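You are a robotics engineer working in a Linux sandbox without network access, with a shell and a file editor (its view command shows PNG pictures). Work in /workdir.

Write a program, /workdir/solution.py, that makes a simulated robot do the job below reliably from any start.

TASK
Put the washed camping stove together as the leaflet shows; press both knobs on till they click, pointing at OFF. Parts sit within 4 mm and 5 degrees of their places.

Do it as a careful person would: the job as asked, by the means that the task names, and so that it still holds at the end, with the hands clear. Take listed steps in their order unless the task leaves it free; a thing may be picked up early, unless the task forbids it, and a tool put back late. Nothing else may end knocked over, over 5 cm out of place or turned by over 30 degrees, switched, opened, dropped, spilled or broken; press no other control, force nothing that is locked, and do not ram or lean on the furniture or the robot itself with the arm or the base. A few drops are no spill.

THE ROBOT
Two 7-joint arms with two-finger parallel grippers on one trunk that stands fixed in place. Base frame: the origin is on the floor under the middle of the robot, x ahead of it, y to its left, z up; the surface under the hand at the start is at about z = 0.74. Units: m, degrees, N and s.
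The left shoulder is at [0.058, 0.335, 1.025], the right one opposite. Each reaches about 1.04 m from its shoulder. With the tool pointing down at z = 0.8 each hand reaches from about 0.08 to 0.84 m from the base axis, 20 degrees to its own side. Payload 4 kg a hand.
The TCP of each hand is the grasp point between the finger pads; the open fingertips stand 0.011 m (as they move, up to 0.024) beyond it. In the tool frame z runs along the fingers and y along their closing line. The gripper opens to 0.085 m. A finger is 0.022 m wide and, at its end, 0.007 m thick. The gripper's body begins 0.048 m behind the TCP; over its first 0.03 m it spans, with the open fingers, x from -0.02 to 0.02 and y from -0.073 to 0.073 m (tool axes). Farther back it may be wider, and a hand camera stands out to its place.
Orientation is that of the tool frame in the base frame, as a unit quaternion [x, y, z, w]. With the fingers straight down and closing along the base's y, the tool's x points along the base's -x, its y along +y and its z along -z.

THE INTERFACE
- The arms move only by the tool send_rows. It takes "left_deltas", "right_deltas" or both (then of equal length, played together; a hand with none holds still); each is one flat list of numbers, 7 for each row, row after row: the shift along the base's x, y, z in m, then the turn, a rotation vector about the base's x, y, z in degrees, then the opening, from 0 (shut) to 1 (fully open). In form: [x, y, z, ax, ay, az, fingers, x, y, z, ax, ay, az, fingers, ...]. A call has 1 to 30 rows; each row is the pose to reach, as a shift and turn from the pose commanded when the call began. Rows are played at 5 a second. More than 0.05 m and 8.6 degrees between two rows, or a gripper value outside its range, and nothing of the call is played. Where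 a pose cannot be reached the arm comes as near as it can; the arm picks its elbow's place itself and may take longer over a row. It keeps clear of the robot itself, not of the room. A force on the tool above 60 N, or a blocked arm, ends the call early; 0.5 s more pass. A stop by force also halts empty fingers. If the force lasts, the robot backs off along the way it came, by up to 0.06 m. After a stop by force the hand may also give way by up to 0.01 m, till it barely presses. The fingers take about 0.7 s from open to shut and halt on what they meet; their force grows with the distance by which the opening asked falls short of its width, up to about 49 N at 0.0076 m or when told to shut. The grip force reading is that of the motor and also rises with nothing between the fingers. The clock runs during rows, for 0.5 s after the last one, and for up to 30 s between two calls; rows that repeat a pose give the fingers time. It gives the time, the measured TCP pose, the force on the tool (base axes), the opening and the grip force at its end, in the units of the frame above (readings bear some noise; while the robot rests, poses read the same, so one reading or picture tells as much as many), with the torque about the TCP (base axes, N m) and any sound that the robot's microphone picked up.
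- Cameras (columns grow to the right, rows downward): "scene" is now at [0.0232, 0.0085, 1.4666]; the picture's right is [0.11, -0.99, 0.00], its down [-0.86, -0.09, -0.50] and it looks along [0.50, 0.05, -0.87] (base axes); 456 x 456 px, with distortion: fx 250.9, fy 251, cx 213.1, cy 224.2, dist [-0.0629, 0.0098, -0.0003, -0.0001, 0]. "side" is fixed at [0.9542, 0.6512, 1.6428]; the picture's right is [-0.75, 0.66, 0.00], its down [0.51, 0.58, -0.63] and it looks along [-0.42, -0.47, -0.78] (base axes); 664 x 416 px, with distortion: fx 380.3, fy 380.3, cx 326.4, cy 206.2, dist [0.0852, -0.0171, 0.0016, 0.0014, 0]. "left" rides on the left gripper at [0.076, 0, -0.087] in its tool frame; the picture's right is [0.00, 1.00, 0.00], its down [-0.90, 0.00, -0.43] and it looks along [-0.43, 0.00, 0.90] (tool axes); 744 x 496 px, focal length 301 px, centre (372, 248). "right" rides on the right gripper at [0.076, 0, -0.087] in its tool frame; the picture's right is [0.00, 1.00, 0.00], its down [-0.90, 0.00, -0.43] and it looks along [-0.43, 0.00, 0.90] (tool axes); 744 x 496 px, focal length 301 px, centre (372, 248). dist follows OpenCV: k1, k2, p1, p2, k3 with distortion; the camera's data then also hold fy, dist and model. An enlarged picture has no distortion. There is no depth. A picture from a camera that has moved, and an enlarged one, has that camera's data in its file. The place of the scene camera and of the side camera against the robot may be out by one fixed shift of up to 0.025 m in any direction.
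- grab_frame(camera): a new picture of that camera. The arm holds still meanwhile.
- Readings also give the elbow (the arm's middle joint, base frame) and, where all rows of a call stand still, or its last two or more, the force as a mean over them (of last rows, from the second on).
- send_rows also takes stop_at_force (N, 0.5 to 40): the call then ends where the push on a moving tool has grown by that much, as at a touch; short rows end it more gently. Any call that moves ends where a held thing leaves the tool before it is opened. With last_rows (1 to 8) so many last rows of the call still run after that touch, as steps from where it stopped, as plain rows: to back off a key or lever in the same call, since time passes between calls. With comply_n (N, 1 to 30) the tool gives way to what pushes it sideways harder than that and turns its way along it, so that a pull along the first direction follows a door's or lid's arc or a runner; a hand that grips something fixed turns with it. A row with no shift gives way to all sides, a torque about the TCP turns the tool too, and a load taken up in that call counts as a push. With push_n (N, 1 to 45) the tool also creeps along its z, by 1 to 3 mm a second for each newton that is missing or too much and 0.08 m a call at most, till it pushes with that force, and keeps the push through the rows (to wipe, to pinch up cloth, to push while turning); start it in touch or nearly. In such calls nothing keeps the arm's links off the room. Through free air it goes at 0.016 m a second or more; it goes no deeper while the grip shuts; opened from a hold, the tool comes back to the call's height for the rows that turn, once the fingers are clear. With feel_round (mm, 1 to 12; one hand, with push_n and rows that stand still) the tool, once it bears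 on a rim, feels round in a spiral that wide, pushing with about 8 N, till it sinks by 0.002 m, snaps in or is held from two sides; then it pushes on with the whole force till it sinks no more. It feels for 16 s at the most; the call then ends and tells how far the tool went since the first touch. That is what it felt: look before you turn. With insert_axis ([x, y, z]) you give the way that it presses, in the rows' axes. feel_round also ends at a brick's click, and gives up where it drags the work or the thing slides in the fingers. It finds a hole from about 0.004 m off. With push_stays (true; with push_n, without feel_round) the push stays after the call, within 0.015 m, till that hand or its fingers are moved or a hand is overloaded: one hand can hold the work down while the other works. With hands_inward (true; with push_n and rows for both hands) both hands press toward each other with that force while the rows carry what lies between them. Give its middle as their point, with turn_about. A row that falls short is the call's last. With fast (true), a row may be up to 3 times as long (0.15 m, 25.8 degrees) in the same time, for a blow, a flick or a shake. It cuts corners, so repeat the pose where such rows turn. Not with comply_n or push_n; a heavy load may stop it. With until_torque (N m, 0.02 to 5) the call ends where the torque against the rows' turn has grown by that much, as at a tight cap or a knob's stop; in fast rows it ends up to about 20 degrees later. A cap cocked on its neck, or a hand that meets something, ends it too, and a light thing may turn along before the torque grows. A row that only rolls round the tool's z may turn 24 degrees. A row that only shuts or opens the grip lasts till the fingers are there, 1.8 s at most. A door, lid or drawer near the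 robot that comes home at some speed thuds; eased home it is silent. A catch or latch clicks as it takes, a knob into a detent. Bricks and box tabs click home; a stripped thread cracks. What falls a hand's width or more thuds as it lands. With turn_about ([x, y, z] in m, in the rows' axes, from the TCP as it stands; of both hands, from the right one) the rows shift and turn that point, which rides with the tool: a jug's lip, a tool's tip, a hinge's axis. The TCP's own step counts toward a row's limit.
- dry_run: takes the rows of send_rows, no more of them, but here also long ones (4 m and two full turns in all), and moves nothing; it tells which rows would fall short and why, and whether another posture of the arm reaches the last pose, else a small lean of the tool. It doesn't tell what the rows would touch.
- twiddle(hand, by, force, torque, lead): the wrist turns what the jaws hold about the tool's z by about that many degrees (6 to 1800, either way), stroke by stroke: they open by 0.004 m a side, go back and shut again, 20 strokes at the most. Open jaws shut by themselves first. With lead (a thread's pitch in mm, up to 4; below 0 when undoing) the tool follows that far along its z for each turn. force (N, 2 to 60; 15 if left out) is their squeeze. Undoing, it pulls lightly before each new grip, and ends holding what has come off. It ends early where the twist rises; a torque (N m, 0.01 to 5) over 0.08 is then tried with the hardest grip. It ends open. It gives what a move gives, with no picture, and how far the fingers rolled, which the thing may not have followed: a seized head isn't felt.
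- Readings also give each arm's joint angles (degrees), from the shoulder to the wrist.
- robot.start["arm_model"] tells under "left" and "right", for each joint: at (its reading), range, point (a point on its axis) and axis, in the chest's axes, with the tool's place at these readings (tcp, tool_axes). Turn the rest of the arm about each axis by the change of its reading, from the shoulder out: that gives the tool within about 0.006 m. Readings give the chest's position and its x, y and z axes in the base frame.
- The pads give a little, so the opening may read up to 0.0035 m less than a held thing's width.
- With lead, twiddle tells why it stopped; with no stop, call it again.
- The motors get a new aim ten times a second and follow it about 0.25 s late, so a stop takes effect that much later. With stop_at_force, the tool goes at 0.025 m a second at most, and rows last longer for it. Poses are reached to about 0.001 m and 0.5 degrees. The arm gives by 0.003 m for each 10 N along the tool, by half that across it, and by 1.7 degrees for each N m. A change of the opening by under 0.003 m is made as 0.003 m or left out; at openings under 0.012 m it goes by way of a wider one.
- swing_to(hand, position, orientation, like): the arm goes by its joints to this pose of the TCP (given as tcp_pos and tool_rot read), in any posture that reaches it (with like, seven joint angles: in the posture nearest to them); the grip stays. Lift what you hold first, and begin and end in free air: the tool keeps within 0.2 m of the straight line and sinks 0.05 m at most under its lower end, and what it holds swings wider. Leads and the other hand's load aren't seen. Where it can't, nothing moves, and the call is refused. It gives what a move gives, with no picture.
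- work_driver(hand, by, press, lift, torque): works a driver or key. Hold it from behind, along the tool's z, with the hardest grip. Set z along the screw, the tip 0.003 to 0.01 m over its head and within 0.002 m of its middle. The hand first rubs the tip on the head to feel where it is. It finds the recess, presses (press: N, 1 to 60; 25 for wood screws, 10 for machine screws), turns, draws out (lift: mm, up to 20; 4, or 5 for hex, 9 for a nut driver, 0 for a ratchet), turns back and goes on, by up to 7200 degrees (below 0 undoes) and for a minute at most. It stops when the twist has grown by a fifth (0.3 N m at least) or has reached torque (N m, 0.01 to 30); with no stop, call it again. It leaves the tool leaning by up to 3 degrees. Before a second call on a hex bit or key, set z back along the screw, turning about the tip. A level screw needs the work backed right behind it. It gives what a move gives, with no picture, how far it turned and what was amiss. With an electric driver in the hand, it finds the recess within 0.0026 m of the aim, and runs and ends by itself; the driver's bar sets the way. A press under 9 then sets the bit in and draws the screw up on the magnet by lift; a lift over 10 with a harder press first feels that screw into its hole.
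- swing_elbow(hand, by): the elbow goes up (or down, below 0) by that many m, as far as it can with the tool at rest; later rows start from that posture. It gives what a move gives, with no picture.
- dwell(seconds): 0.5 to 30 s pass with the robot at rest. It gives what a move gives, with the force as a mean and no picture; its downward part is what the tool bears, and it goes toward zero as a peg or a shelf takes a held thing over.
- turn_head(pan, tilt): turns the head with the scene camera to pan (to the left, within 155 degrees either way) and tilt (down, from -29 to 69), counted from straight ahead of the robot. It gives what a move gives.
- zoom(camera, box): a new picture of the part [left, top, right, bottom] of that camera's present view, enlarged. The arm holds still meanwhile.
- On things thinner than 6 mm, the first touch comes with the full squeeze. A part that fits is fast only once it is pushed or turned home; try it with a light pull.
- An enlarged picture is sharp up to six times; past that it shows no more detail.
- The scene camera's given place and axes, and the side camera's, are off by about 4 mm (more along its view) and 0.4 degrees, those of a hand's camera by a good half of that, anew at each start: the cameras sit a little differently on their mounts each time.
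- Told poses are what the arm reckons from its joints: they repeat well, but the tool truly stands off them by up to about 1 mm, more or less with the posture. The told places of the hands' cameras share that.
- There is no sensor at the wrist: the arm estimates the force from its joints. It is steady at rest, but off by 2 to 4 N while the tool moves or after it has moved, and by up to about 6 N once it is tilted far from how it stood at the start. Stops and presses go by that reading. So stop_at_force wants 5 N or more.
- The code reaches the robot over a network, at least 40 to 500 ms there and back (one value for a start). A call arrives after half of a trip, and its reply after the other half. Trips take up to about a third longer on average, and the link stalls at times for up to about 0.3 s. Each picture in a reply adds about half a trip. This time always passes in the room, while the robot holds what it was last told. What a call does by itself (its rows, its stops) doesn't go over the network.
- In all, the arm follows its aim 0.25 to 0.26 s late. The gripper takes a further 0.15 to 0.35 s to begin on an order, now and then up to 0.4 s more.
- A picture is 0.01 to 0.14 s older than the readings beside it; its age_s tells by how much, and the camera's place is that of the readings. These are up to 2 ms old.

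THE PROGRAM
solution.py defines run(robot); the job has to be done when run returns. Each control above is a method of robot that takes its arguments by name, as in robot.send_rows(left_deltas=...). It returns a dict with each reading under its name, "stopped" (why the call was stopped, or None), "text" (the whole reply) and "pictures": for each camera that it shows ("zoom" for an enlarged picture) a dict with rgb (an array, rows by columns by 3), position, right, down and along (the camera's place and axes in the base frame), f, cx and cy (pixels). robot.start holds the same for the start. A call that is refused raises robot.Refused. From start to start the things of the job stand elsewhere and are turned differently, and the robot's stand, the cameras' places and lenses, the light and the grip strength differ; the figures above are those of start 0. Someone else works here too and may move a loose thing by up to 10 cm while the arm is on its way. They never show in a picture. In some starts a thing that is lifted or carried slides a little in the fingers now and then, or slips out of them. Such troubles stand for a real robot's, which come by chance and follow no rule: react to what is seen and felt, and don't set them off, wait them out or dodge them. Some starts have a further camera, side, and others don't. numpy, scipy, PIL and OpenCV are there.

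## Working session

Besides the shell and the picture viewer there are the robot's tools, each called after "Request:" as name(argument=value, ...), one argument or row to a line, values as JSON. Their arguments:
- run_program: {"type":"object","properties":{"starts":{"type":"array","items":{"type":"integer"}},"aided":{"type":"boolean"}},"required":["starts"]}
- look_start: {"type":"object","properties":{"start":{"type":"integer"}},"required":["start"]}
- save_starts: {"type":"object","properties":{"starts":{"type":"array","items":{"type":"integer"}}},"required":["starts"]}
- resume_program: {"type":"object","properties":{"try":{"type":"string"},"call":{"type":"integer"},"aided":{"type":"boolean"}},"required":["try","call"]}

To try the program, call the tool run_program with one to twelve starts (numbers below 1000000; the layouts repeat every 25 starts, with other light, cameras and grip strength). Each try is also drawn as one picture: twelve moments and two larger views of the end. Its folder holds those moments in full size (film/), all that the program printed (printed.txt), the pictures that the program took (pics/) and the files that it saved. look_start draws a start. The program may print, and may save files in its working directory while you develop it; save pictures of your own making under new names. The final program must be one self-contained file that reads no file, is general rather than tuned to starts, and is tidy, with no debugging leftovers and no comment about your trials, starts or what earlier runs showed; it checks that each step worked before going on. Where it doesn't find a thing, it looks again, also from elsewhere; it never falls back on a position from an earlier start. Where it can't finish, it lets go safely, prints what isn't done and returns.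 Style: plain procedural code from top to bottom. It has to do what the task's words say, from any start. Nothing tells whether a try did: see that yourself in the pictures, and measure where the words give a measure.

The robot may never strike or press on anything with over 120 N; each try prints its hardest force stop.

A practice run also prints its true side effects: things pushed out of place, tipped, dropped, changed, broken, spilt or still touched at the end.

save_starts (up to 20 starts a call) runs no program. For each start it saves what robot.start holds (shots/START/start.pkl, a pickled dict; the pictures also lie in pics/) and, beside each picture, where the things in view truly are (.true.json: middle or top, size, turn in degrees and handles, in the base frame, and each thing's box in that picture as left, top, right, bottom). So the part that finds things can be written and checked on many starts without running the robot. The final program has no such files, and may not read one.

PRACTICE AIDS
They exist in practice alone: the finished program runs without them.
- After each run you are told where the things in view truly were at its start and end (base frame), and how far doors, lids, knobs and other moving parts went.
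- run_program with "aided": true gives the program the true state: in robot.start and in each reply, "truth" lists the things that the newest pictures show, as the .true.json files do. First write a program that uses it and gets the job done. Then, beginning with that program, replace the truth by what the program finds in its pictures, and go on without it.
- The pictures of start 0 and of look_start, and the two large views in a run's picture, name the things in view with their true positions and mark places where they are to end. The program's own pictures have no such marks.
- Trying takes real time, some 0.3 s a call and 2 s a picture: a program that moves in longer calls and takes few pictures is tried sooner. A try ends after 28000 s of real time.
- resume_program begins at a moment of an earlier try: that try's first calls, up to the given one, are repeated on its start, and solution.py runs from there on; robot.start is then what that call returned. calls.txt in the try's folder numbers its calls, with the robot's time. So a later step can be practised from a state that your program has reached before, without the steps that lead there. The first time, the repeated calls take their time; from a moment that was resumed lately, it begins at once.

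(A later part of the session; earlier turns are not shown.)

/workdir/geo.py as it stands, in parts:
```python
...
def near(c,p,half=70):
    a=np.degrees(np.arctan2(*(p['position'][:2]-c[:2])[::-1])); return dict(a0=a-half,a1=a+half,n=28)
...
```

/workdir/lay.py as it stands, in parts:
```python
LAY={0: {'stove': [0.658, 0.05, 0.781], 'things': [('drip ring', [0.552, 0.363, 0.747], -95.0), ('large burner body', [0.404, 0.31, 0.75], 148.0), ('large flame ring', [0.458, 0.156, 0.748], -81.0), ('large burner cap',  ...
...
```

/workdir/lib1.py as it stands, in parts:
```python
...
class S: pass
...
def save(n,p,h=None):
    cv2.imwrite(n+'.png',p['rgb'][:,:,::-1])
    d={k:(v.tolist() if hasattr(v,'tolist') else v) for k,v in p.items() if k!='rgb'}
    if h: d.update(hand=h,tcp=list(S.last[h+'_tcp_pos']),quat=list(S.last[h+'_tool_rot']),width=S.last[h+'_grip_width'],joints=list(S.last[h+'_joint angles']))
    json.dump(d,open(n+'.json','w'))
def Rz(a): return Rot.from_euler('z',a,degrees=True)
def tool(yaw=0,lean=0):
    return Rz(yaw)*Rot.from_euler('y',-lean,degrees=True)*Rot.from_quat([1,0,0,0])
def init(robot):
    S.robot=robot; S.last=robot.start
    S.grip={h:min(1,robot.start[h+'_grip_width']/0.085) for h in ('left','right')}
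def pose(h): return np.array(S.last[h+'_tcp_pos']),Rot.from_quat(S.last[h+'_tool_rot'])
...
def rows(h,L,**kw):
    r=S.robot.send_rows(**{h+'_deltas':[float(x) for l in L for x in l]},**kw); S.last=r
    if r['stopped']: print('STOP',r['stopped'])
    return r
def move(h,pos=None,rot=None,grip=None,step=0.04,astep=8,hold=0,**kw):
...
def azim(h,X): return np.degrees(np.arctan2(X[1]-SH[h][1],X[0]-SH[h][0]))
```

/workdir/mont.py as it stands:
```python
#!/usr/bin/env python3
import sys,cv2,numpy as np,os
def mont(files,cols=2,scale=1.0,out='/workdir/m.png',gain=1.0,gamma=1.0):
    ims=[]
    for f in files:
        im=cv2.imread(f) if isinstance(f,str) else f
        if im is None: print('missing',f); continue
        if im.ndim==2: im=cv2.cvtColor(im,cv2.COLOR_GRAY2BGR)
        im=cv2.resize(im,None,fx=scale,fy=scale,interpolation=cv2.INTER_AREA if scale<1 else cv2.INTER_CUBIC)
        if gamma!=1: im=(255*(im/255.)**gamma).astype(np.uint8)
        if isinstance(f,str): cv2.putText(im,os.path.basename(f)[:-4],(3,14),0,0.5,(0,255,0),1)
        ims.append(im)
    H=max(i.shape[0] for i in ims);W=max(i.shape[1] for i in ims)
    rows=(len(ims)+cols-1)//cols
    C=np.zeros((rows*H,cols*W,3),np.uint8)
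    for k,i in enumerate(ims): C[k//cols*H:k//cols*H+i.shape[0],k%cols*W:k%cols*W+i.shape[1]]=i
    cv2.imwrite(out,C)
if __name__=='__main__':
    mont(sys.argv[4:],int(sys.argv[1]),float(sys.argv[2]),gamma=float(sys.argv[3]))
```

View /workdir/m1.png

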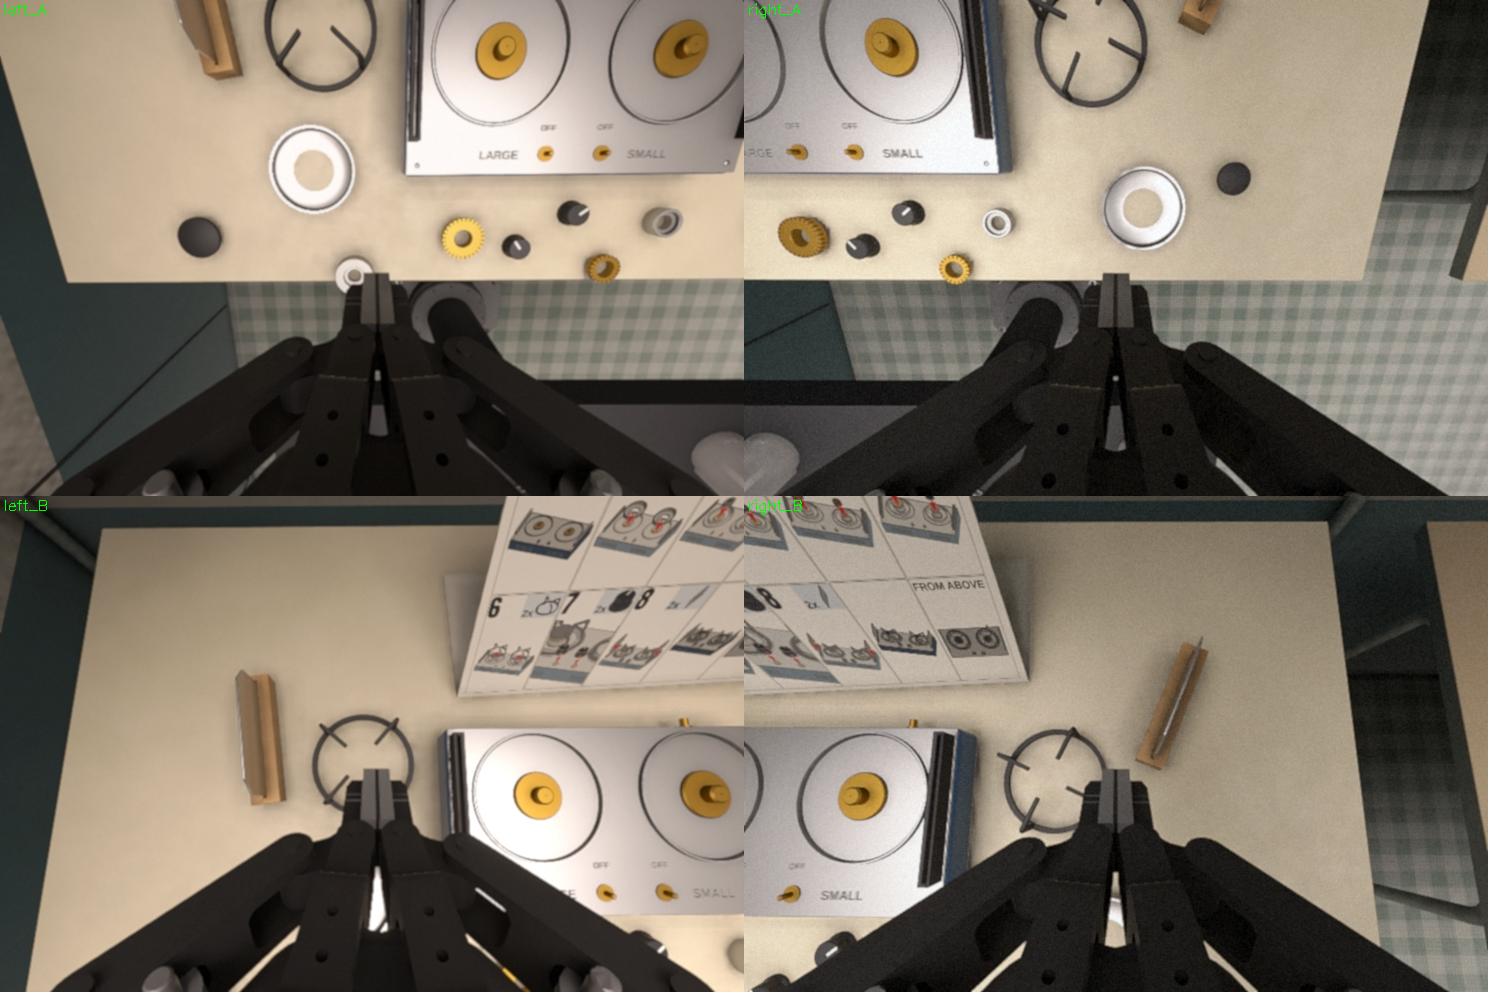

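View /workdir/m.png

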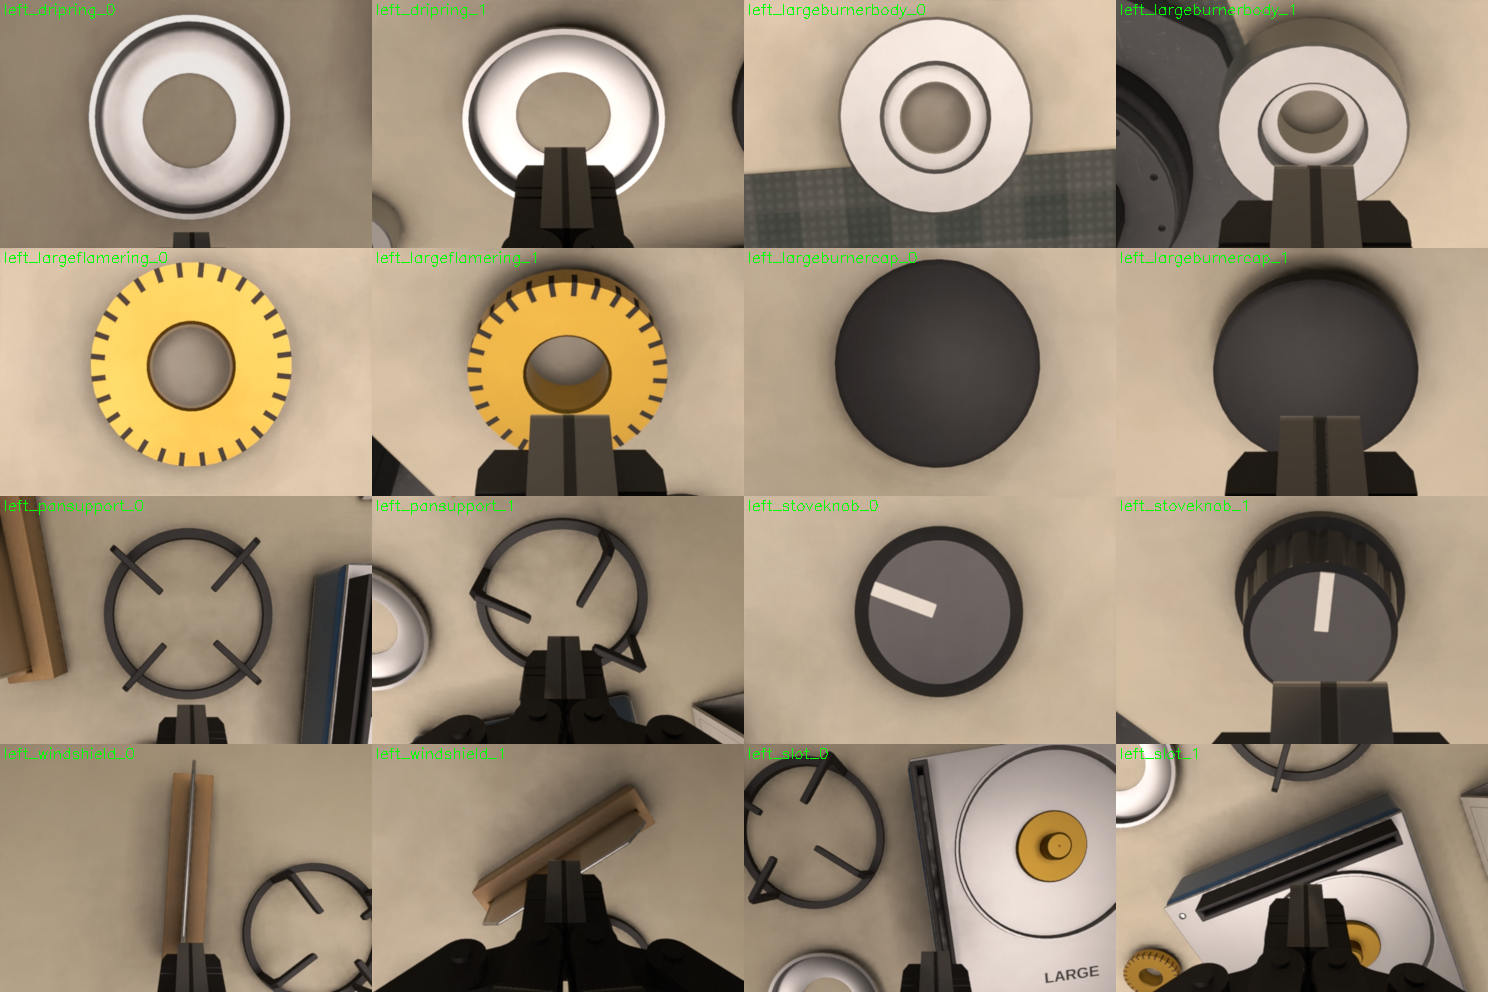

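```bash
cd /workdir && tail -n 12 lay.py | cut -c1-300 | tail -n 11; cat > mech.py <<'EOF'
def ext(w): return (11+np.sqrt(57.5**2-(37-(85.3-w*1e3)/2)**2)-44)/1e3
def rep(h,tag):
    r=S.last; print(tag,np.round(r[h+'_tcp_pos'],4),'F',r[h+'_force'],'T',r[h+'_torque'],'w',r[h+'_grip_width'],'gf',r[h+'_finger_force'],'clk',r['clock'],[l for l in r['text'].split('\n') if 'ound' in l or 'lick' in l])
def shot(h,n):
    r=S.robot.grab_frame(camera=h); save(n,r['pictures'][h],h); return r.get('truth')
def tr(T,name,near):
    T=T['things'] if isinstance(T,dict) else T
    c=[t for t in T if t['name']==name]
    if not c: return None
    return min(c,key=lambda t:np.linalg.norm(np.array(t['centre'][:2])-near[:2]))
def pickplace(h,name,n,P,off,tipz,w,wopen,yaw0,yaw1,lean,Q,seat,press=0):
    R0,R1=tool(yaw0,lean),tool(yaw1,lean)
    g0=np.r_[P[:2],0.74+tipz]+Rz(yaw0).apply(off)-R0.apply([0,0,ext(w)])
    g1=np.r_[Q[:2],seat+tipz]+Rz(yaw1).apply(off)-R1.apply([0,0,ext(w)])
    move(h,np.r_[pose(h)[0][:2],0.98])
    move(h,np.r_[g0[:2],0.98],R0,grip=wopen/.085)
    move(h,g0+[0,0,.03],R0,hold=1)
    move(h,g0,R0,step=.01,stop_at_force=10); rep(h,n+' down')
    move(h,g0,R0,grip=0,hold=3); rep(h,n+' shut')
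    move(h,np.r_[g0[:2],g0[2]+.13],R0,hold=1); rep(h,n+' lifted')
    T=shot(h,n+'_lift'); print(tr(T,name,P))
    move(h,np.r_[g1[:2],max(g0[2]+.13,g1[2]+.05)],R1)
    move(h,g1+[0,0,.025],R1,hold=1); rep(h,n+' hover')
    T=shot(h,n+'_hover'); t=tr(T,name,Q); print(t)
    if t:
        d=np.array(Q[:2])-t['centre'][:2]; print('corr',d); g1[:2]+=d
        move(h,g1+[0,0,.025],R1,hold=1)
    r=move(h,g1-[0,0,.006],R1,step=.003,stop_at_force=8); rep(h,n+' placed'); print('dz',pose(h)[0][2]-g1[2])
    if press:
        r=rows(h,[[0,0,0,0,0,0,0]]*10,push_n=press); print(r['text']); rep(h,n+' pressed'); print('dz',pose(h)[0][2]-g1[2])
    T=shot(h,n+'_seat'); print(tr(T,name,Q))
    move(h,grip=wopen/.085,hold=3)
    move(h,np.r_[pose(h)[0][:2],0.93],hold=1)
    T=shot(h,n+'_after'); print(tr(T,name,Q))
def run(robot):
    init(robot)
    L=LAY[0]; th={}
    for n,c,y in L['things']: th.setdefault(n,[]).append((np.array(c),y))
    M=np.array(L['stove'])+[.016,0,0]
    J={'left':M+[0,.095,0],'right':M-[0,.095,0]}
    for h,s in (('left',1),('right',-1)): move(h,[.42,.40*s,1.06],tool(0,0))
    def park(h): move(h,np.r_[pose(h)[0][:2],0.98]); move(h,[.42,.40*(1 if h=='left' else -1),1.06],tool(0,0))
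    for k,h in enumerate(('left','right')):
        P=th['drip ring'][k][0]; lean=(0,12)[k]
        pickplace(h,'drip ring','drip%d'%k,P,[0,.055*(1,-1)[k],0],.005,.005,.025,azim(h,P),azim(h,J[h]),lean,J[h],.798); park(h)
    for k,h in enumerate(('left','right')):
        z=('large ','small ')[k]; lean=(0,12)[k]
        for nm,tipz,w,seat in (('burner body',.006,(.056,.040)[k],.802),('flame ring',.007,(.058,.042)[k],.816),('burner cap',.006,(.060,.044)[k],.826)):
            P=th[z+nm][0][0]
            pickplace(h,z+nm,nm.replace(' ','')+str(k),P,[0,0,0],tipz,w,w+.016,azim(h,P),azim(h,J[h]),lean,J[h],seat)
        park(h)
    for k,h in enumerate(('left','right')):
        P,y=th['pan support'][k]; lean=(10,15)[k]
        y0=(y+45+45)%90-45; y1=(-45,45)[k]
        pickplace(h,'pan support','pan%d'%k,P,[-.05,0,0],.038,.0044,.03,y0,y1,lean,J[h],.798); park(h)
    for k,h in enumerate(('left','left')):
        P,y=th['stove knob'][k]; Q=M+[-.1035,.032*(1,-1)[k],0]
        d=(y+90+180)%360-180
        pickplace(h,'stove knob','knob%d'%k,P,[0,0,0],.007,.031,.046,d/2,-d/2,0,Q,.80,press=30)
    park('left')
    for k,h in enumerate(('left','right')):
        P,y=th['wind shield'][k]; Q=M+[-.009,.188*(1,-1)[k],0]
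        pickplace(h,'wind shield','shield%d'%k,P,[0,0,0],.065,.003,.03,y+90,0,(10,15)[k],Q,.798); park(h)
EOF
cat lib1.py lay.py mech.py > solution.py; python3 -c "
from lay import *
print(LAY[0]['things'][-2:])"; cat runs/008_start0/left_stoveknob_0.json | head -c 600
```

```text
LAY={0: {'stove': [0.658, 0.05, 0.781], 'things': [('drip ring', [0.552, 0.363, 0.747], -95.0), ('large burner body', [0.404, 0.31, 0.75], 148.0), ('large flame ring', [0.458, 0.156, 0.748], -81.0), ('large burner cap', [0.461, 0.53, 0.747], -128.0), ('pan support', [0.717, 0.344, 0.768], -176.0), (

def layout(robot):
    tr=robot.start['truth']; tr=tr['things'] if isinstance(tr,dict) else tr
    def sc(L): return sum(any(n==t['name'] and np.linalg.norm(np.array(c)-t['centre'])<0.003 for n,c,y in L['things']) for t in tr)
    return max(LAY.values(),key=sc)
[('stove knob', [0.444, 0.078, 0.75], -54.0), ('stove knob', [0.492, 0.005, 0.75], -142.0)]
{"position": [0.4456, 0.0777, 0.9899], "right": [-0.5477, -0.8367, -0.0032], "down": [-0.8228, 0.5379, 0.1833], "along": [-0.1517, 0.1031, -0.983], "f": 2332.3, "cx": 368.1, "cy": 658.8, "age_s": 0.052, "hand": "left", "tcp": [0.4035, 0.1048, 0.8866], "quat": [0.95, -0.284, 0.125, 0.036], "width": 0.0, "joints": [53.7, 18.4, 25.8, 122.9, -19.2, 26.6, 19.2]}
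```

Request:
run_program(
  starts=[0],
  aided=true,
)

```text
start 0: the program ran to its end; ended at 406 s after 248 calls; force stops 0; side effects: none; picture: runs/009_start0/film.png
truly, at the start (base frame, m): drip ring middle [0.552, 0.363, 0.747], turned -95.0 degrees; large burner body middle [0.404, 0.31, 0.75], turned 148.0 degrees; large flame ring middle [0.458, 0.156, 0.748], turned -81.0 degrees; large burner cap middle [0.461, 0.53, 0.747], turned -128.0 degrees; pan support middle [0.717, 0.344, 0.768], turned -176.0 degrees; wind shield middle [0.75, 0.474, 0.786], turned -82.0 degrees; drip ring middle [0.498, -0.318, 0.747], turned -3.0 degrees; small burner body middle [0.479, -0.119, 0.75], turned -24.0 degrees; small flame ring middle [0.412, -0.05, 0.748], turned -4.0 degrees; small burner cap middle [0.539, -0.437, 0.747], turned 28.0 degrees; pan support middle [0.695, -0.25, 0.768], turned -70.0 degrees; wind shield middle [0.792, -0.402, 0.786], turned -112.0 degrees; stove knob middle [0.444, 0.078, 0.75], turned -54.0 degrees; stove knob middle [0.492, 0.005, 0.75], turned -142.0 degrees; camping stove middle [0.658, 0.05, 0.781], turned -90.0 degrees; shield stand middle [0.75, 0.474, 0.755], turned -82.0 degrees
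truly, at the end (base frame, m): drip ring middle [0.673, 0.145, 0.805], turned -117.0 degrees; large burner body middle [0.674, 0.144, 0.813], turned 134.0 degrees; large flame ring middle [0.675, 0.144, 0.825], turned -74.0 degrees; large burner cap middle [0.675, 0.144, 0.835], turned -171.0 degrees; pan support middle [0.676, 0.144, 0.826], turned 180.0 degrees; wind shield middle [0.664, 0.236, 0.84], turned -90.0 degrees; drip ring middle [0.674, -0.044, 0.805], turned 20.0 degrees; small burner body middle [0.674, -0.045, 0.813], turned -19.0 degrees; small flame ring middle [0.675, -0.044, 0.825], turned -19.0 degrees; small burner cap middle [0.674, -0.044, 0.835], turned 66.0 degrees; pan support middle [0.674, -0.045, 0.826], turned 0.0 degrees; wind shield middle [0.664, -0.136, 0.84], turned -90.0 degrees; stove knob middle [0.57, 0.082, 0.812], turned -91.0 degrees; stove knob middle [0.57, 0.018, 0.812], turned -90.0 degrees
.822]}
shield0 down [0.7461 0.4735 0.8277] F [-0.1, -0.5, 2.0] T [0.17, 0.13, -0.07] w 0.0303 gf 0.1 clk 354.9 []
shield0 shut [0.7455 0.4735 0.8293] F [-0.7, -0.4, 1.3] T [0.04, 0.14, -0.08] w 0.0027 gf 44.7 clk 356.4 []
shield0 lifted [0.7457 0.4731 0.9594] F [-1.1, -0.7, -0.8] T [0.26, -0.28, -0.1] w 0.0027 gf 44.0 clk 358.2 []
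{'name': 'wind shield', 'centre': [0.75, 0.474, 0.917], 'size': [0.003, 0.15, 0.085], 'yaw': -82.0, 'tilt': 0, 'foot_top_z': [0.874, 0.959]}
shield0 hover [0.6604 0.2384 0.9119] F [-0.6, -1.2, 0.0] T [0.26, -0.08, -0.2] w 0.0027 gf 44.0 clk 362.8 []
{'name': 'wind shield', 'centre': [0.665, 0.238, 0.869], 'size': [0.003, 0.15, 0.085], 'yaw': -90.0, 'tilt': 0, 'foot_top_z': [0.827, 0.912]}
corr [0. 0.]
STOP stopped in row 11 (left hand): the force on the tool changed by as much as was asked; the commanded pose now lies on the row's line, as far along as the tool got
shield0 placed [0.6602 0.2368 0.8834] F [-1.9, -2.4, 2.7] T [-0.06, -0.06, 0.18] w 0.0031 gf 43.9 clk 368.4 []
dz -0.0035801117155499496
{'name': 'wind shield', 'centre': [0.664, 0.237, 0.841], 'size': [0.003, 0.15, 0.085], 'yaw': -90.0, 'tilt': 1, 'foot_top_z': [0.798, 0.883]}
{'name': 'wind shield', 'centre': [0.664, 0.236, 0.84], 'size': [0.003, 0.15, 0.085], 'yaw': -90.0, 'tilt': 0, 'foot_top_z': [0.798, 0.883]}
shield1 down [ 0.786  -0.3998  0.8286] F [-0.1, 1.0, 2.2] T [-0.11, 0.11, 0.03] w 0.0299 gf 0.1 clk 385.1 []
shield1 shut [ 0.786  -0.3995  0.8286] F [-0.7, 1.1, 2.1] T [-0.15, 0.13, -0.02] w 0.0027 gf 43.8 clk 386.6 []
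shield1 lifted [ 0.7865 -0.3991  0.9587] F [-0.4, 1.7, -0.6] T [-0.11, 0.02, -0.15] w 0.0027 gf 44.1 clk 388.4 []
{'name': 'wind shield', 'centre': [0.792, -0.402, 0.917], 'size': [0.003, 0.15, 0.085], 'yaw': -112.0, 'tilt': 0, 'foot_top_z': [0.874, 0.959]}
shield1 hover [ 0.6595 -0.1379  0.9117] F [0.0, 1.6, -0.9] T [-0.28, 0.12, 0.12] w 0.0027 gf 44.1 clk 392.5 []
{'name': 'wind shield', 'centre': [0.666, -0.138, 0.87], 'size': [0.003, 0.15, 0.085], 'yaw': -90.0, 'tilt': 0, 'foot_top_z': [0.827, 0.912]}
corr [-0.001  0.   ]
shield1 placed [ 0.6576 -0.1371  0.8828] F [-0.3, 4.4, 2.0] T [0.05, -0.12, 0.15] w 0.0027 gf 44.3 clk 396.9 []
dz -0.0037203359767411515
{'name': 'wind shield', 'centre': [0.664, -0.137, 0.841], 'size': [0.003, 0.15, 0.085], 'yaw': -90.0, 'tilt': 1, 'foot_top_z': [0.798, 0.883]}
{'name': 'wind shield', 'centre': [0.664, -0.136, 0.84], 'size': [0.003, 0.15, 0.085], 'yaw': -90.0, 'tilt': 0, 'foot_top_z': [0.798, 0.883]}
```

```bash
cd /workdir; sed -e "s/'size': \[[^]]*\], //" -e "s/'name': //" runs/009_start0/printed.txt | cut -c1-260 | grep -v " down \[" | head -150
```

```text
drip0 shut [0.549  0.4169 0.7709] F [0.3, -0.7, 4.7] T [-0.3, -0.18, 0.04] w 0.0031 gf 43.3 clk 20.6 []
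drip0 lifted [0.5477 0.4187 0.8982] F [-1.0, 1.0, 0.7] T [-0.18, -0.07, 0.09] w 0.0024 gf 43.2 clk 22.4 []
{'drip ring', 'centre': [0.55, 0.367, 0.867], 'yaw': -97.0, 'tilt': 10, 'foot_top_z': [0.849, 0.885]}
drip0 hover [0.6902 0.1968 0.8528] F [0.9, 2.0, 0.8] T [-0.14, 0.07, -0.2] w 0.0024 gf 43.3 clk 27.8 []
{'drip ring', 'centre': [0.674, 0.147, 0.822], 'yaw': -117.0, 'tilt': 9, 'foot_top_z': [0.805, 0.839]}
corr [ 0.    -0.002]
STOP stopped in row 11 (left hand): the force on the tool changed by as much as was asked; the commanded pose now lies on the row's line, as far along as the tool got
drip0 placed [0.6904 0.1967 0.828 ] F [1.7, 0.3, 2.1] T [-0.31, 0.47, -0.1] w 0.0031 gf 43.0 clk 32.7 []
dz 0.0005863474424417925
{'drip ring', 'centre': [0.674, 0.146, 0.806], 'yaw': -117.0, 'tilt': 0, 'foot_top_z': [0.798, 0.813]}
{'drip ring', 'centre': [0.673, 0.145, 0.805], 'yaw': -117.0, 'tilt': 0, 'foot_top_z': [0.798, 0.812]}
drip1 shut [ 0.494  -0.3727  0.7704] F [-1.8, 1.4, 3.8] T [0.2, -0.07, -0.02] w 0.0044 gf 45.9 clk 49.4 []
drip1 lifted [ 0.4951 -0.373   0.8985] F [-1.5, 1.9, -1.1] T [-0.39, -0.14, -0.18] w 0.0041 gf 44.7 clk 51.1 []
{'drip ring', 'centre': [0.498, -0.321, 0.869], 'yaw': -3.0, 'tilt': 8, 'foot_top_z': [0.854, 0.884]}
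drip1 hover [ 0.6922 -0.0968  0.8518] F [0.2, 0.1, 0.7] T [0.13, 0.03, 0.1] w 0.0041 gf 44.4 clk 55.5 []
{'drip ring', 'centre': [0.674, -0.048, 0.823], 'yaw': 20.0, 'tilt': 8, 'foot_top_z': [0.808, 0.838]}
corr [0.    0.003]
STOP stopped in row 11 (right hand): the force on the tool changed by as much as was asked; the commanded pose now lies on the row's line, as far along as the tool got
drip1 placed [ 0.693  -0.0943  0.8288] F [-0.2, 0.4, 3.5] T [0.26, 0.35, -0.02] w 0.0044 gf 45.0 clk 60.3 []
dz 0.0019198443256757125
{'drip ring', 'centre': [0.674, -0.044, 0.806], 'yaw': 21.0, 'tilt': 1, 'foot_top_z': [0.798, 0.815]}
{'drip ring', 'centre': [0.674, -0.044, 0.805], 'yaw': 20.0, 'tilt': 0, 'foot_top_z': [0.798, 0.812]}
burnerbody0 shut [0.4043 0.3096 0.7665] F [0.1, -0.2, 0.8] T [0.06, 0.03, -0.19] w 0.0561 gf 48.5 clk 78.0 []
burnerbody0 lifted [0.4036 0.3103 0.8964] F [0.4, -0.2, -1.9] T [-0.01, 0.14, -0.06] w 0.0561 gf 48.7 clk 79.7 []
{'large burner body', 'centre': [0.403, 0.31, 0.88], 'yaw': 148.0, 'tilt': 0, 'foot_top_z': [0.869, 0.89]}
burnerbody0 hover [0.6742 0.1456 0.8535] F [-0.5, -0.1, 0.1] T [0.1, 0.03, -0.08] w 0.0561 gf 48.1 clk 84.0 []
{'large burner body', 'centre': [0.674, 0.145, 0.837], 'yaw': 134.0, 'tilt': 0, 'foot_top_z': [0.827, 0.847]}
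corr [0.00000000e+00 2.77555756e-17]
STOP stopped in row 11 (left hand): the force on the tool changed by as much as was asked; the commanded pose now lies on the row's line, as far along as the tool got
burnerbody0 placed [0.6744 0.1444 0.8293] F [-0.4, 1.4, 2.3] T [-0.06, 0.02, -0.02] w 0.0561 gf 48.5 clk 88.5 []
dz 0.001321443017009205
{'large burner body', 'centre': [0.674, 0.144, 0.813], 'yaw': 134.0, 'tilt': 0, 'foot_top_z': [0.803, 0.823]}
{'large burner body', 'centre': [0.674, 0.144, 0.813], 'yaw': 134.0, 'tilt': 0, 'foot_top_z': [0.803, 0.823]}
flamering0 shut [0.4583 0.1561 0.7674] F [0.9, 0.3, 2.6] T [0.18, 0.21, -0.1] w 0.0581 gf 48.3 clk 102.0 []
flamering0 lifted [0.4575 0.1561 0.896 ] F [-1.7, 0.2, -0.7] T [0.11, -0.13, -0.25] w 0.0581 gf 48.2 clk 103.7 []
{'large flame ring', 'centre': [0.458, 0.156, 0.877], 'yaw': -81.0, 'tilt': 0, 'foot_top_z': [0.869, 0.885]}
flamering0 hover [0.6739 0.1451 0.8678] F [0.3, 0.3, -0.2] T [0.05, 0.21, -0.06] w 0.0581 gf 48.1 clk 107.3 []
{'large flame ring', 'centre': [0.674, 0.145, 0.849], 'yaw': -74.0, 'tilt': 1, 'foot_top_z': [0.841, 0.858]}
corr [0.00000000e+00 2.77555756e-17]
STOP stopped in row 11 (left hand): the force on the tool changed by as much as was asked; the commanded pose now lies on the row's line, as far along as the tool got
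flamering0 placed [0.6738 0.1452 0.8442] F [-0.5, 0.0, 4.4] T [-0.08, -0.03, 0.07] w 0.0581 gf 48.2 clk 111.9 []
dz 0.001654519699597401
{'large flame ring', 'centre': [0.674, 0.145, 0.825], 'yaw': -74.0, 'tilt': 0, 'foot_top_z': [0.817, 0.833]}
{'large flame ring', 'centre': [0.674, 0.145, 0.825], 'yaw': -74.0, 'tilt': 0, 'foot_top_z': [0.817, 0.833]}
burnercap0 shut [0.4609 0.53   0.7666] F [-2.0, 0.7, 3.5] T [-0.01, -0.2, -0.16] w 0.0598 gf 48.7 clk 127.7 []
burnercap0 lifted [0.4608 0.5294 0.8948] F [-1.7, 0.5, -1.8] T [-0.01, -0.12, -0.01] w 0.0598 gf 49.0 clk 129.6 []
{'large burner cap', 'centre': [0.461, 0.529, 0.875], 'yaw': -128.0, 'tilt': 1, 'foot_top_z': [0.867, 0.883]}
burnercap0 hover [0.6738 0.146  0.8752] F [0.7, 1.4, 1.0] T [-0.07, 0.13, -0.13] w 0.0598 gf 49.0 clk 134.1 []
{'large burner cap', 'centre': [0.673, 0.146, 0.857], 'yaw': -172.0, 'tilt': 1, 'foot_top_z': [0.849, 0.864]}
corr [ 0.001 -0.001]
STOP stopped in row 11 (left hand): the force on the tool changed by as much as was asked; the commanded pose now lies on the row's line, as far along as the tool got
burnercap0 placed [0.6747 0.1437 0.8535] F [0.1, 1.0, 3.3] T [0.1, 0.06, -0.08] w 0.0598 gf 48.6 clk 138.6 []
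dz 0.002410389711575034
{'large burner cap', 'centre': [0.675, 0.144, 0.835], 'yaw': -171.0, 'tilt': 0, 'foot_top_z': [0.827, 0.842]}
{'large burner cap', 'centre': [0.675, 0.144, 0.835], 'yaw': -171.0, 'tilt': 0, 'foot_top_z': [0.827, 0.842]}
burnerbody1 shut [ 0.4745 -0.1208  0.7685] F [-0.9, 0.9, 0.1] T [-0.15, 0.04, 0.18] w 0.0391 gf 48.8 clk 156.8 []
burnerbody1 lifted [ 0.4746 -0.1212  0.8988] F [0.3, 0.3, 0.1] T [0.15, 0.08, -0.11] w 0.0391 gf 49.1 clk 158.5 []
{'small burner body', 'centre': [0.479, -0.119, 0.88], 'yaw': -24.0, 'tilt': 0, 'foot_top_z': [0.87, 0.891]}
burnerbody1 hover [ 0.6694 -0.0486  0.8556] F [-0.2, 0.7, 0.0] T [-0.04, 0.0, 0.06] w 0.0391 gf 49.2 clk 162.2 []
{'small burner body', 'centre': [0.674, -0.047, 0.838], 'yaw': -26.0, 'tilt': 0, 'foot_top_z': [0.828, 0.848]}
corr [0.    0.002]
STOP stopped in row 11 (right hand): the force on the tool changed by as much as was asked; the commanded pose now lies on the row's line, as far along as the tool got
burnerbody1 placed [ 0.6698 -0.0461  0.8331] F [-0.3, -2.3, 2.1] T [-0.09, -0.02, 0.11] w 0.0388 gf 48.3 clk 166.8 []
dz 0.002915040602547103
{'small burner body', 'centre': [0.674, -0.045, 0.815], 'yaw': -23.0, 'tilt': 5, 'foot_top_z': [0.802, 0.827]}
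{'small burner body', 'centre': [0.674, -0.045, 0.813], 'yaw': -19.0, 'tilt': 0, 'foot_top_z': [0.803, 0.823]}
flamering1 shut [ 0.408  -0.0523  0.7682] F [0.2, 0.9, 0.8] T [-0.02, 0.03, -0.16] w 0.0408 gf 48.1 clk 180.4 []
flamering1 lifted [ 0.409  -0.0531  0.8997] F [-1.2, 0.6, -1.0] T [-0.15, -0.05, -0.09] w 0.0408 gf 48.0 clk 182.2 []
{'small flame ring', 'centre': [0.413, -0.05, 0.879], 'yaw': -6.0, 'tilt': 1, 'foot_top_z': [0.871, 0.888]}
flamering1 hover [ 0.6695 -0.0466  0.8692] F [0.7, 1.7, 0.4] T [-0.32, 0.24, -0.17] w 0.0408 gf 48.7 clk 186.6 []
{'small flame ring', 'centre': [0.674, -0.045, 0.85], 'yaw': -19.0, 'tilt': 1, 'foot_top_z': [0.841, 0.858]}
corr [0. 0.]
STOP stopped in row 11 (right hand): the force on the tool changed by as much as was asked; the commanded pose now lies on the row's line, as far along as the tool got
flamering1 placed [ 0.6708 -0.0474  0.8451] F [-1.1, 1.0, 2.0] T [-0.18, -0.02, -0.02] w 0.0408 gf 47.9 clk 192.1 []
dz 0.00017654013291845683
{'small flame ring', 'centre': [0.675, -0.046, 0.825], 'yaw': -19.0, 'tilt': 0, 'foot_top_z': [0.817, 0.833]}
{'small flame ring', 'centre': [0.675, -0.046, 0.825], 'yaw': -20.0, 'tilt': 0, 'foot_top_z': [0.817, 0.833]}
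burnercap1 shut [ 0.5348 -0.4357  0.768 ] F [-0.5, 1.1, 1.8] T [-0.13, 0.11, -0.05] w 0.0439 gf 48.4 clk 206.4 []
burnercap1 lifted [ 0.5346 -0.4365  0.8985] F [0.2, 0.1, -0.5] T [-0.04, 0.15, -0.03] w 0.0439 gf 49.2 clk 208.1 []
{'small burner cap', 'centre': [0.538, -0.437, 0.878], 'yaw': 28.0, 'tilt': 1, 'foot_top_z': [0.87, 0.885]}
burnercap1 hover [ 0.6702 -0.0477  0.8784] F [-1.5, 2.1, 0.7] T [-0.32, -0.1, -0.19] w 0.0439 gf 49.0 clk 212.8 []
{'small burner cap', 'centre': [0.673, -0.047, 0.858], 'yaw': 66.0, 'tilt': 1, 'foot_top_z': [0.85, 0.866]}
corr [0.001 0.002]
STOP stopped in row 11 (right hand): the force on the tool changed by as much as was asked; the commanded pose now lies on the row's line, as far along as the tool got
burnercap1 placed [ 0.6711 -0.0448  0.8549] F [-0.3, 0.1, 2.6] T [-0.02, 0.12, 0.1] w 0.0439 gf 48.9 clk 217.4 []
dz 0.0012570481837939074
{'small burner cap', 'centre': [0.674, -0.044, 0.835], 'yaw': 66.0, 'tilt': 0, 'foot_top_z': [0.827, 0.842]}
{'small burner cap', 'centre': [0.674, -0.044, 0.835], 'yaw': 66.0, 'tilt': 0, 'foot_top_z': [0.827, 0.842]}
pan0 shut [0.6763 0.3797 0.8027] F [-0.1, 0.1, 0.7] T [0.15, 0.09, 0.15] w 0.0048 gf 46.8 clk 235.4 []
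pan0 lifted [0.6755 0.3799 0.9314] F [0.5, 0.7, -1.5] T [0.07, 0.31, -0.06] w 0.0048 gf 47.0 clk 237.1 []
{'pan support', 'centre': [0.717, 0.344, 0.897], 'yaw': -176.0, 'tilt': 0, 'foot_top_z': [0.868, 0.925]}
pan0 hover [0.6351 0.1837 0.8865] F [-0.3, 0.9, -2.8] T [0.1, 0.06, -0.09] w 0.0048 gf 47.3 clk 242.5 []
{'pan support', 'centre': [0.673, 0.145, 0.852], 'yaw': 180.0, 'tilt': 0, 'foot_top_z': [0.824, 0.88]}
corr [1.00000000e-03 2.77555756e-17]
STOP stopped in row 11 (left hand): the force on the tool changed by as much as was asked; the commanded pose now lies on the row's line, as far along as the tool got
pan0 placed [0.6369 0.183  0.8605] F [-1.4, 2.9, -0.6] T [-0.05, -0.04, -0.24] w 0.0048 gf 47.2 clk 247.2 []
dz 0.0004742295539750252
{'pan support', 'centre': [0.675, 0.144, 0.826], 'yaw': 180.0, 'tilt': 0, 'foot_top_z': [0.798, 0.854]}
{'pan support', 'centre': [0.676, 0.144, 0.826], 'yaw': 180.0, 'tilt': 0, 'foot_top_z': [0.798, 0.854]}
pan1 shut [ 0.6442 -0.2259  0.8021] F [0.6, 2.0, 0.3] T [-0.36, 0.19, -0.02] w 0.0048 gf 46.7 clk 265.2 []
pan1 lifted [ 0.6437 -0.2264  0.9314] F [-1.0, 2.2, -1.1] T [-0.06, 0.11, -0.21] w 0.0048 gf 47.0 clk 266.9 []
{'pan support', 'centre': [0.694, -0.251, 0.897], 'yaw': -71.0, 'tilt': 0, 'foot_top_z': [0.868, 0.926]}
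pan1 hover [ 0.6345 -0.0844  0.8839] F [0.1, 0.8, -2.2] T [-0.2, 0.26, -0.26] w 0.0048 gf 46.9 clk 271.2 []
{'pan support', 'centre': [0.674, -0.045, 0.85], 'yaw': 1.0, 'tilt': 0, 'foot_top_z': [0.822, 0.878]}
corr [0. 0.]
STOP stopped in row 11 (right hand): the force on the tool changed by as much as was asked; the commanded pose now lies on the row's line, as far along as the tool got
pan1 placed [ 0.6337 -0.0844  0.8601] F [-0.3, 1.5, -0.6] T [-0.19, 0.19, 0.09] w 0.0048 gf 46.7 clk 275.9 []
dz 0.0005348807172514958
{'pan support', 'centre': [0.674, -0.045, 0.826], 'yaw': 0.0, 'tilt': 0, 'foot_top_z': [0.798, 0.855]}
{'pan support', 'centre': [0.674, -0.045, 0.826], 'yaw': 0.0, 'tilt': 0, 'foot_top_z': [0.798, 0.854]}
knob0 shut [0.4444 0.0771 0.7703] F [-1.8, -0.1, 0.4] T [0.08, -0.21, -0.17] w 0.0313 gf 47.4 clk 296.7 []
knob0 lifted [0.4434 0.0784 0.9013] F [-1.4, -0.5, 0.7] T [-0.03, -0.24, -0.16] w 0.0313 gf 47.3 clk 298.5 []
{'stove knob', 'centre': [0.443, 0.079, 0.881], 'yaw': -54.0, 'tilt': 0, 'foot_top_z': [0.87, 0.892]}
knob0 hover [0.5702 0.0828 0.8555] F [-2.3, -0.8, 0.2] T [0.21, -0.19, -0.18] w 0.0313 gf 47.4 clk 302.0 []
{'stove knob', 'centre': [0.57, 0.083, 0.836], 'yaw': -90.0, 'tilt': 0, 'foot_top_z': [0.825, 0.846]}
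corr [ 0.0005 -0.001 ]
STOP stopped in row 8 (left hand): the force on the tool changed by as much as was asked; the commanded pose now lies on the row's line, as far along as the tool got
knob0 placed [0.5711 0.0811 0.8406] F [-2.3, 0.2, 2.0] T [0.18, -0.26, 0.03] w 0.0313 gf 47.4 clk 305.9 []
dz 0.009949955869390514
clock: 308.7
left_tcp_pos: [0.5745, 0.0806, 0.8346]
left_tool_rot: [0.988, -0.155, 0.005, 0.001]
left_force: [-7.0, 3.6, 30.1]
left_mean force: [-5.79, 2.89, 23.43]
left_torque: [0.26, -0.12, 0.15]
left_grip_width: 0.0309
left_finger_force: 47.0
left_joint angles: [18.6, 47.5, -13.5, 76.0, 11.9, 57.3, -16.5]
left_elbow: [0.3551, 0.2369, 1.31]
right_tcp_pos: [0.4196, -0.3995, 1.0597]
right_tool_rot: [1.0, 0.002, 0.002, 0.0]
right_force: [0.0, 0.1, 0.2]
right_mean force: [0.18, 0.09, 0.07]
right_torque: [-0.06, 0.07, -0.11]
right_grip_width: 0.0299
right_finger_force: 0.0
right_joint angles: [-18.0, 8.5, -8.1, 94.9, 1.2, 76.6, 9.9]
right_elbow: [0.117, -0.3541, 1.4411]
left joints allow a turn about the tool's z of: [220.0, -200.0]
chest position: [-0.0004, -0.0001, 1.0248]
chest axes: [[1.0, 0.0, 0.0007], [0.0, 1.0, 0.0], [-0.0007, 0.0, 1.0]]
head pan, tilt: [6.1, 60.0]
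knob0 pressed [0.5745 0.0806 0.8346] F [-7.0, 3.6, 30.1] T [0.26, -0.12, 0.15] w 0.0309 gf 47.0 clk 308.7 []
dz 0.003949955869390509
{'stove knob', 'centre': [0.574, 0.081, 0.818], 'yaw': -94.0, 'tilt': 26, 'foot_top_z': [0.799, 0.836]}
SHORT left 0.0189 [18.5, 42.6, -14.4, 70.2, 10.3, 68.7, -14.8] []
{'stove knob', 'centre': [0.57, 0.082, 0.812], 'yaw': -91.0, 'tilt': 0, 'foot_top_z': [0.801, 0.822]}
knob1 shut [0.4928 0.0043 0.7709] F [-0.9, -0.1, 0.6] T [0.08, -0.07, -0.15] w 0.032 gf 48.8 clk 321.8 []
knob1 lifted [0.492  0.0053 0.9014] F [-1.2, -0.8, -0.1] T [0.17, -0.01, 0.05] w 0.032 gf 49.2 clk 323.7 []
{'stove knob', 'centre': [0.491, 0.006, 0.881], 'yaw': -142.0, 'tilt': 1, 'foot_top_z': [0.87, 0.891]}
```

View /workdir/runs/009_start0/film.png

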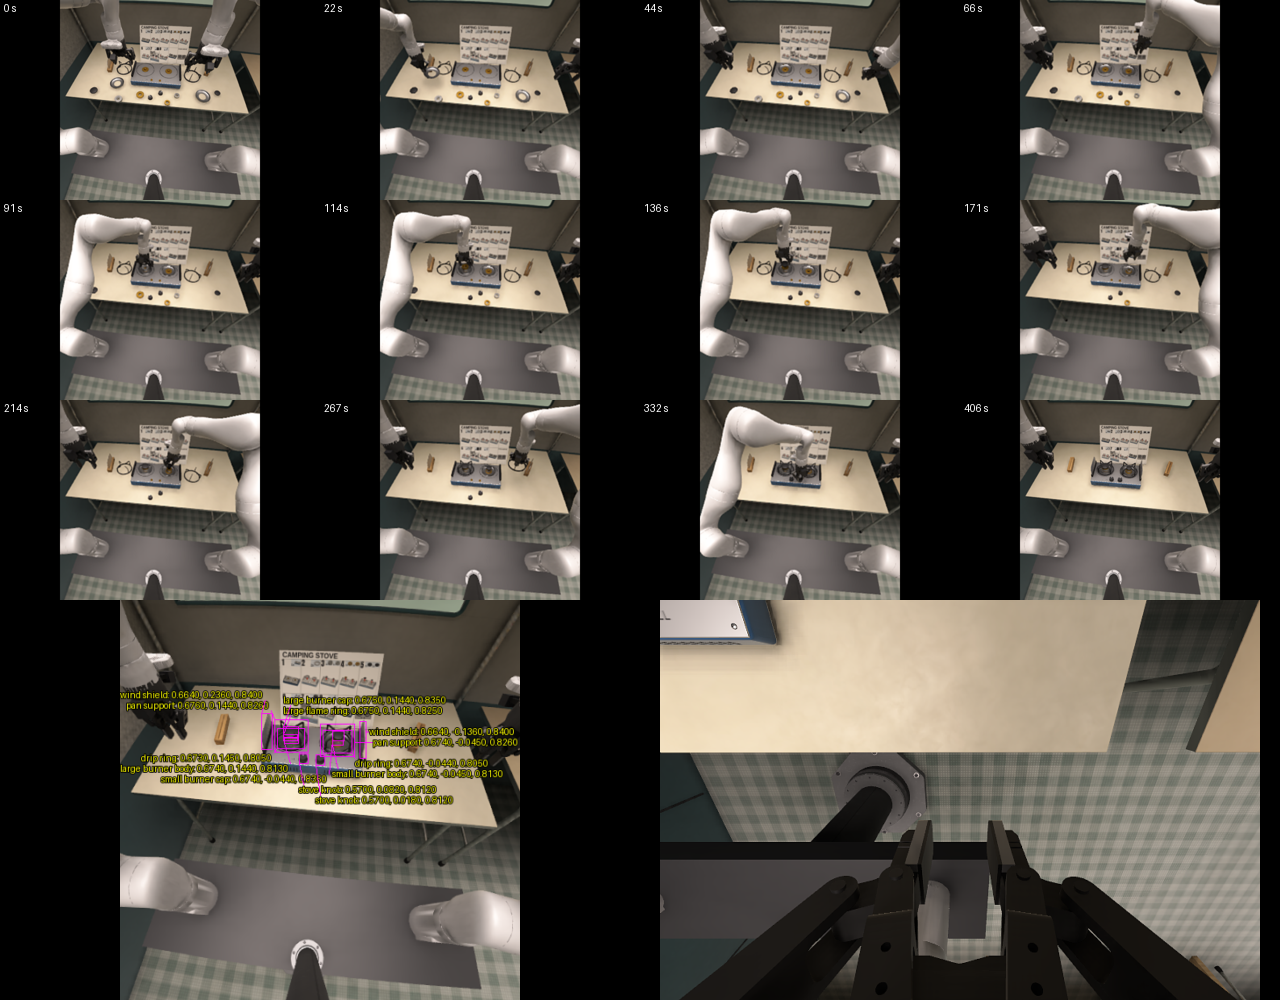

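```bash
cd /workdir && sed -e "s/'size': \[[^]]*\], //" -e "s/'name': //" runs/009_start0/printed.txt | cut -c1-260 | sed -n '/knob1 lifted/,/shield0 down/p' | grep -v "^right_\|^chest\|^head"; grep -n -i "click\|sound\|thud" runs/009_start0/printed.txt runs/009_start0/calls.txt | head; sed -n '185,215p' runs/009_start0/calls.txt | cut -c1-200; ./mont.py 4 0.5 0.8 runs/009_start0/{drip0,drip1,burnerbody0,flamering1,burnercap0,pan0,knob0,shield0}_{hover,seat}.png
```

```text
knob1 lifted [0.492  0.0053 0.9014] F [-1.2, -0.8, -0.1] T [0.17, -0.01, 0.05] w 0.032 gf 49.2 clk 323.7 []
{'stove knob', 'centre': [0.491, 0.006, 0.881], 'yaw': -142.0, 'tilt': 1, 'foot_top_z': [0.87, 0.891]}
knob1 hover [0.5703 0.0185 0.8561] F [-2.1, 1.7, 0.3] T [-0.09, -0.11, 0.07] w 0.032 gf 48.5 clk 327.6 []
{'stove knob', 'centre': [0.57, 0.019, 0.836], 'yaw': -89.0, 'tilt': 0, 'foot_top_z': [0.825, 0.846]}
corr [ 0.0005 -0.001 ]
STOP stopped in row 10 (left hand): the force on the tool changed by as much as was asked; the commanded pose now lies on the row's line, as far along as the tool got
knob1 placed [0.5708 0.0174 0.8323] F [-1.7, 1.3, 3.8] T [-0.03, -0.06, 0.09] w 0.032 gf 49.1 clk 331.9 []
dz 0.0016499558693905403
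clock: 334.7
left_tcp_pos: [0.5707, 0.0173, 0.832]
left_tool_rot: [0.975, 0.224, 0.002, 0.001]
left_force: [-10.5, 7.2, 30.7]
left_mean force: [-9.2, 6.27, 26.1]
left_torque: [0.13, 0.18, 0.07]
left_grip_width: 0.032
left_finger_force: 48.6
left_joint angles: [30.3, 50.3, -2.2, 68.8, 1.9, 60.7, -58.5]
left_elbow: [0.3419, 0.1722, 1.2939]
left joints allow a turn about the tool's z of: [270.0, -150.0]
knob1 pressed [0.5707 0.0173 0.832 ] F [-10.5, 7.2, 30.7] T [0.13, 0.18, 0.07] w 0.032 gf 48.6 clk 334.7 []
dz 0.0013499558693904623
{'stove knob', 'centre': [0.57, 0.018, 0.812], 'yaw': -90.0, 'tilt': 0, 'foot_top_z': [0.801, 0.822]}
SHORT left 0.0171 [30.2, 45.6, -2.1, 62.3, 1.3, 72.1, -58.0] []
{'stove knob', 'centre': [0.57, 0.018, 0.812], 'yaw': -90.0, 'tilt': 0, 'foot_top_z': [0.801, 0.822]}
shield0 down [0.7461 0.4735 0.8277] F [-0.1, -0.5, 2.0] T [0.17, 0.13, -0.07] w 0.0303 gf 0.1 clk 354.9 []
185 302.0 s send_rows
186 302.2 s grab_frame
187 303.5 s send_rows
188 305.9 s send_rows
189 308.7 s send_rows
190 308.9 s grab_frame
191 311.4 s send_rows
192 313.1 s send_rows
193 313.4 s grab_frame
194 314.8 s send_rows
195 316.2 s send_rows
196 318.3 s send_rows
197 320.2 s send_rows
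198 321.8 s send_rows
199 323.7 s send_rows
200 323.9 s grab_frame
201 326.2 s send_rows
202 327.6 s send_rows
203 327.8 s grab_frame
204 329.1 s send_rows
205 331.9 s send_rows
206 334.7 s send_rows
207 334.9 s grab_frame
208 338.0 s send_rows
209 339.6 s send_rows
210 339.8 s grab_frame
211 341.3 s send_rows
212 345.0 s send_rows
213 346.9 s send_rows
214 350.4 s send_rows
215 352.9 s send_rows
```

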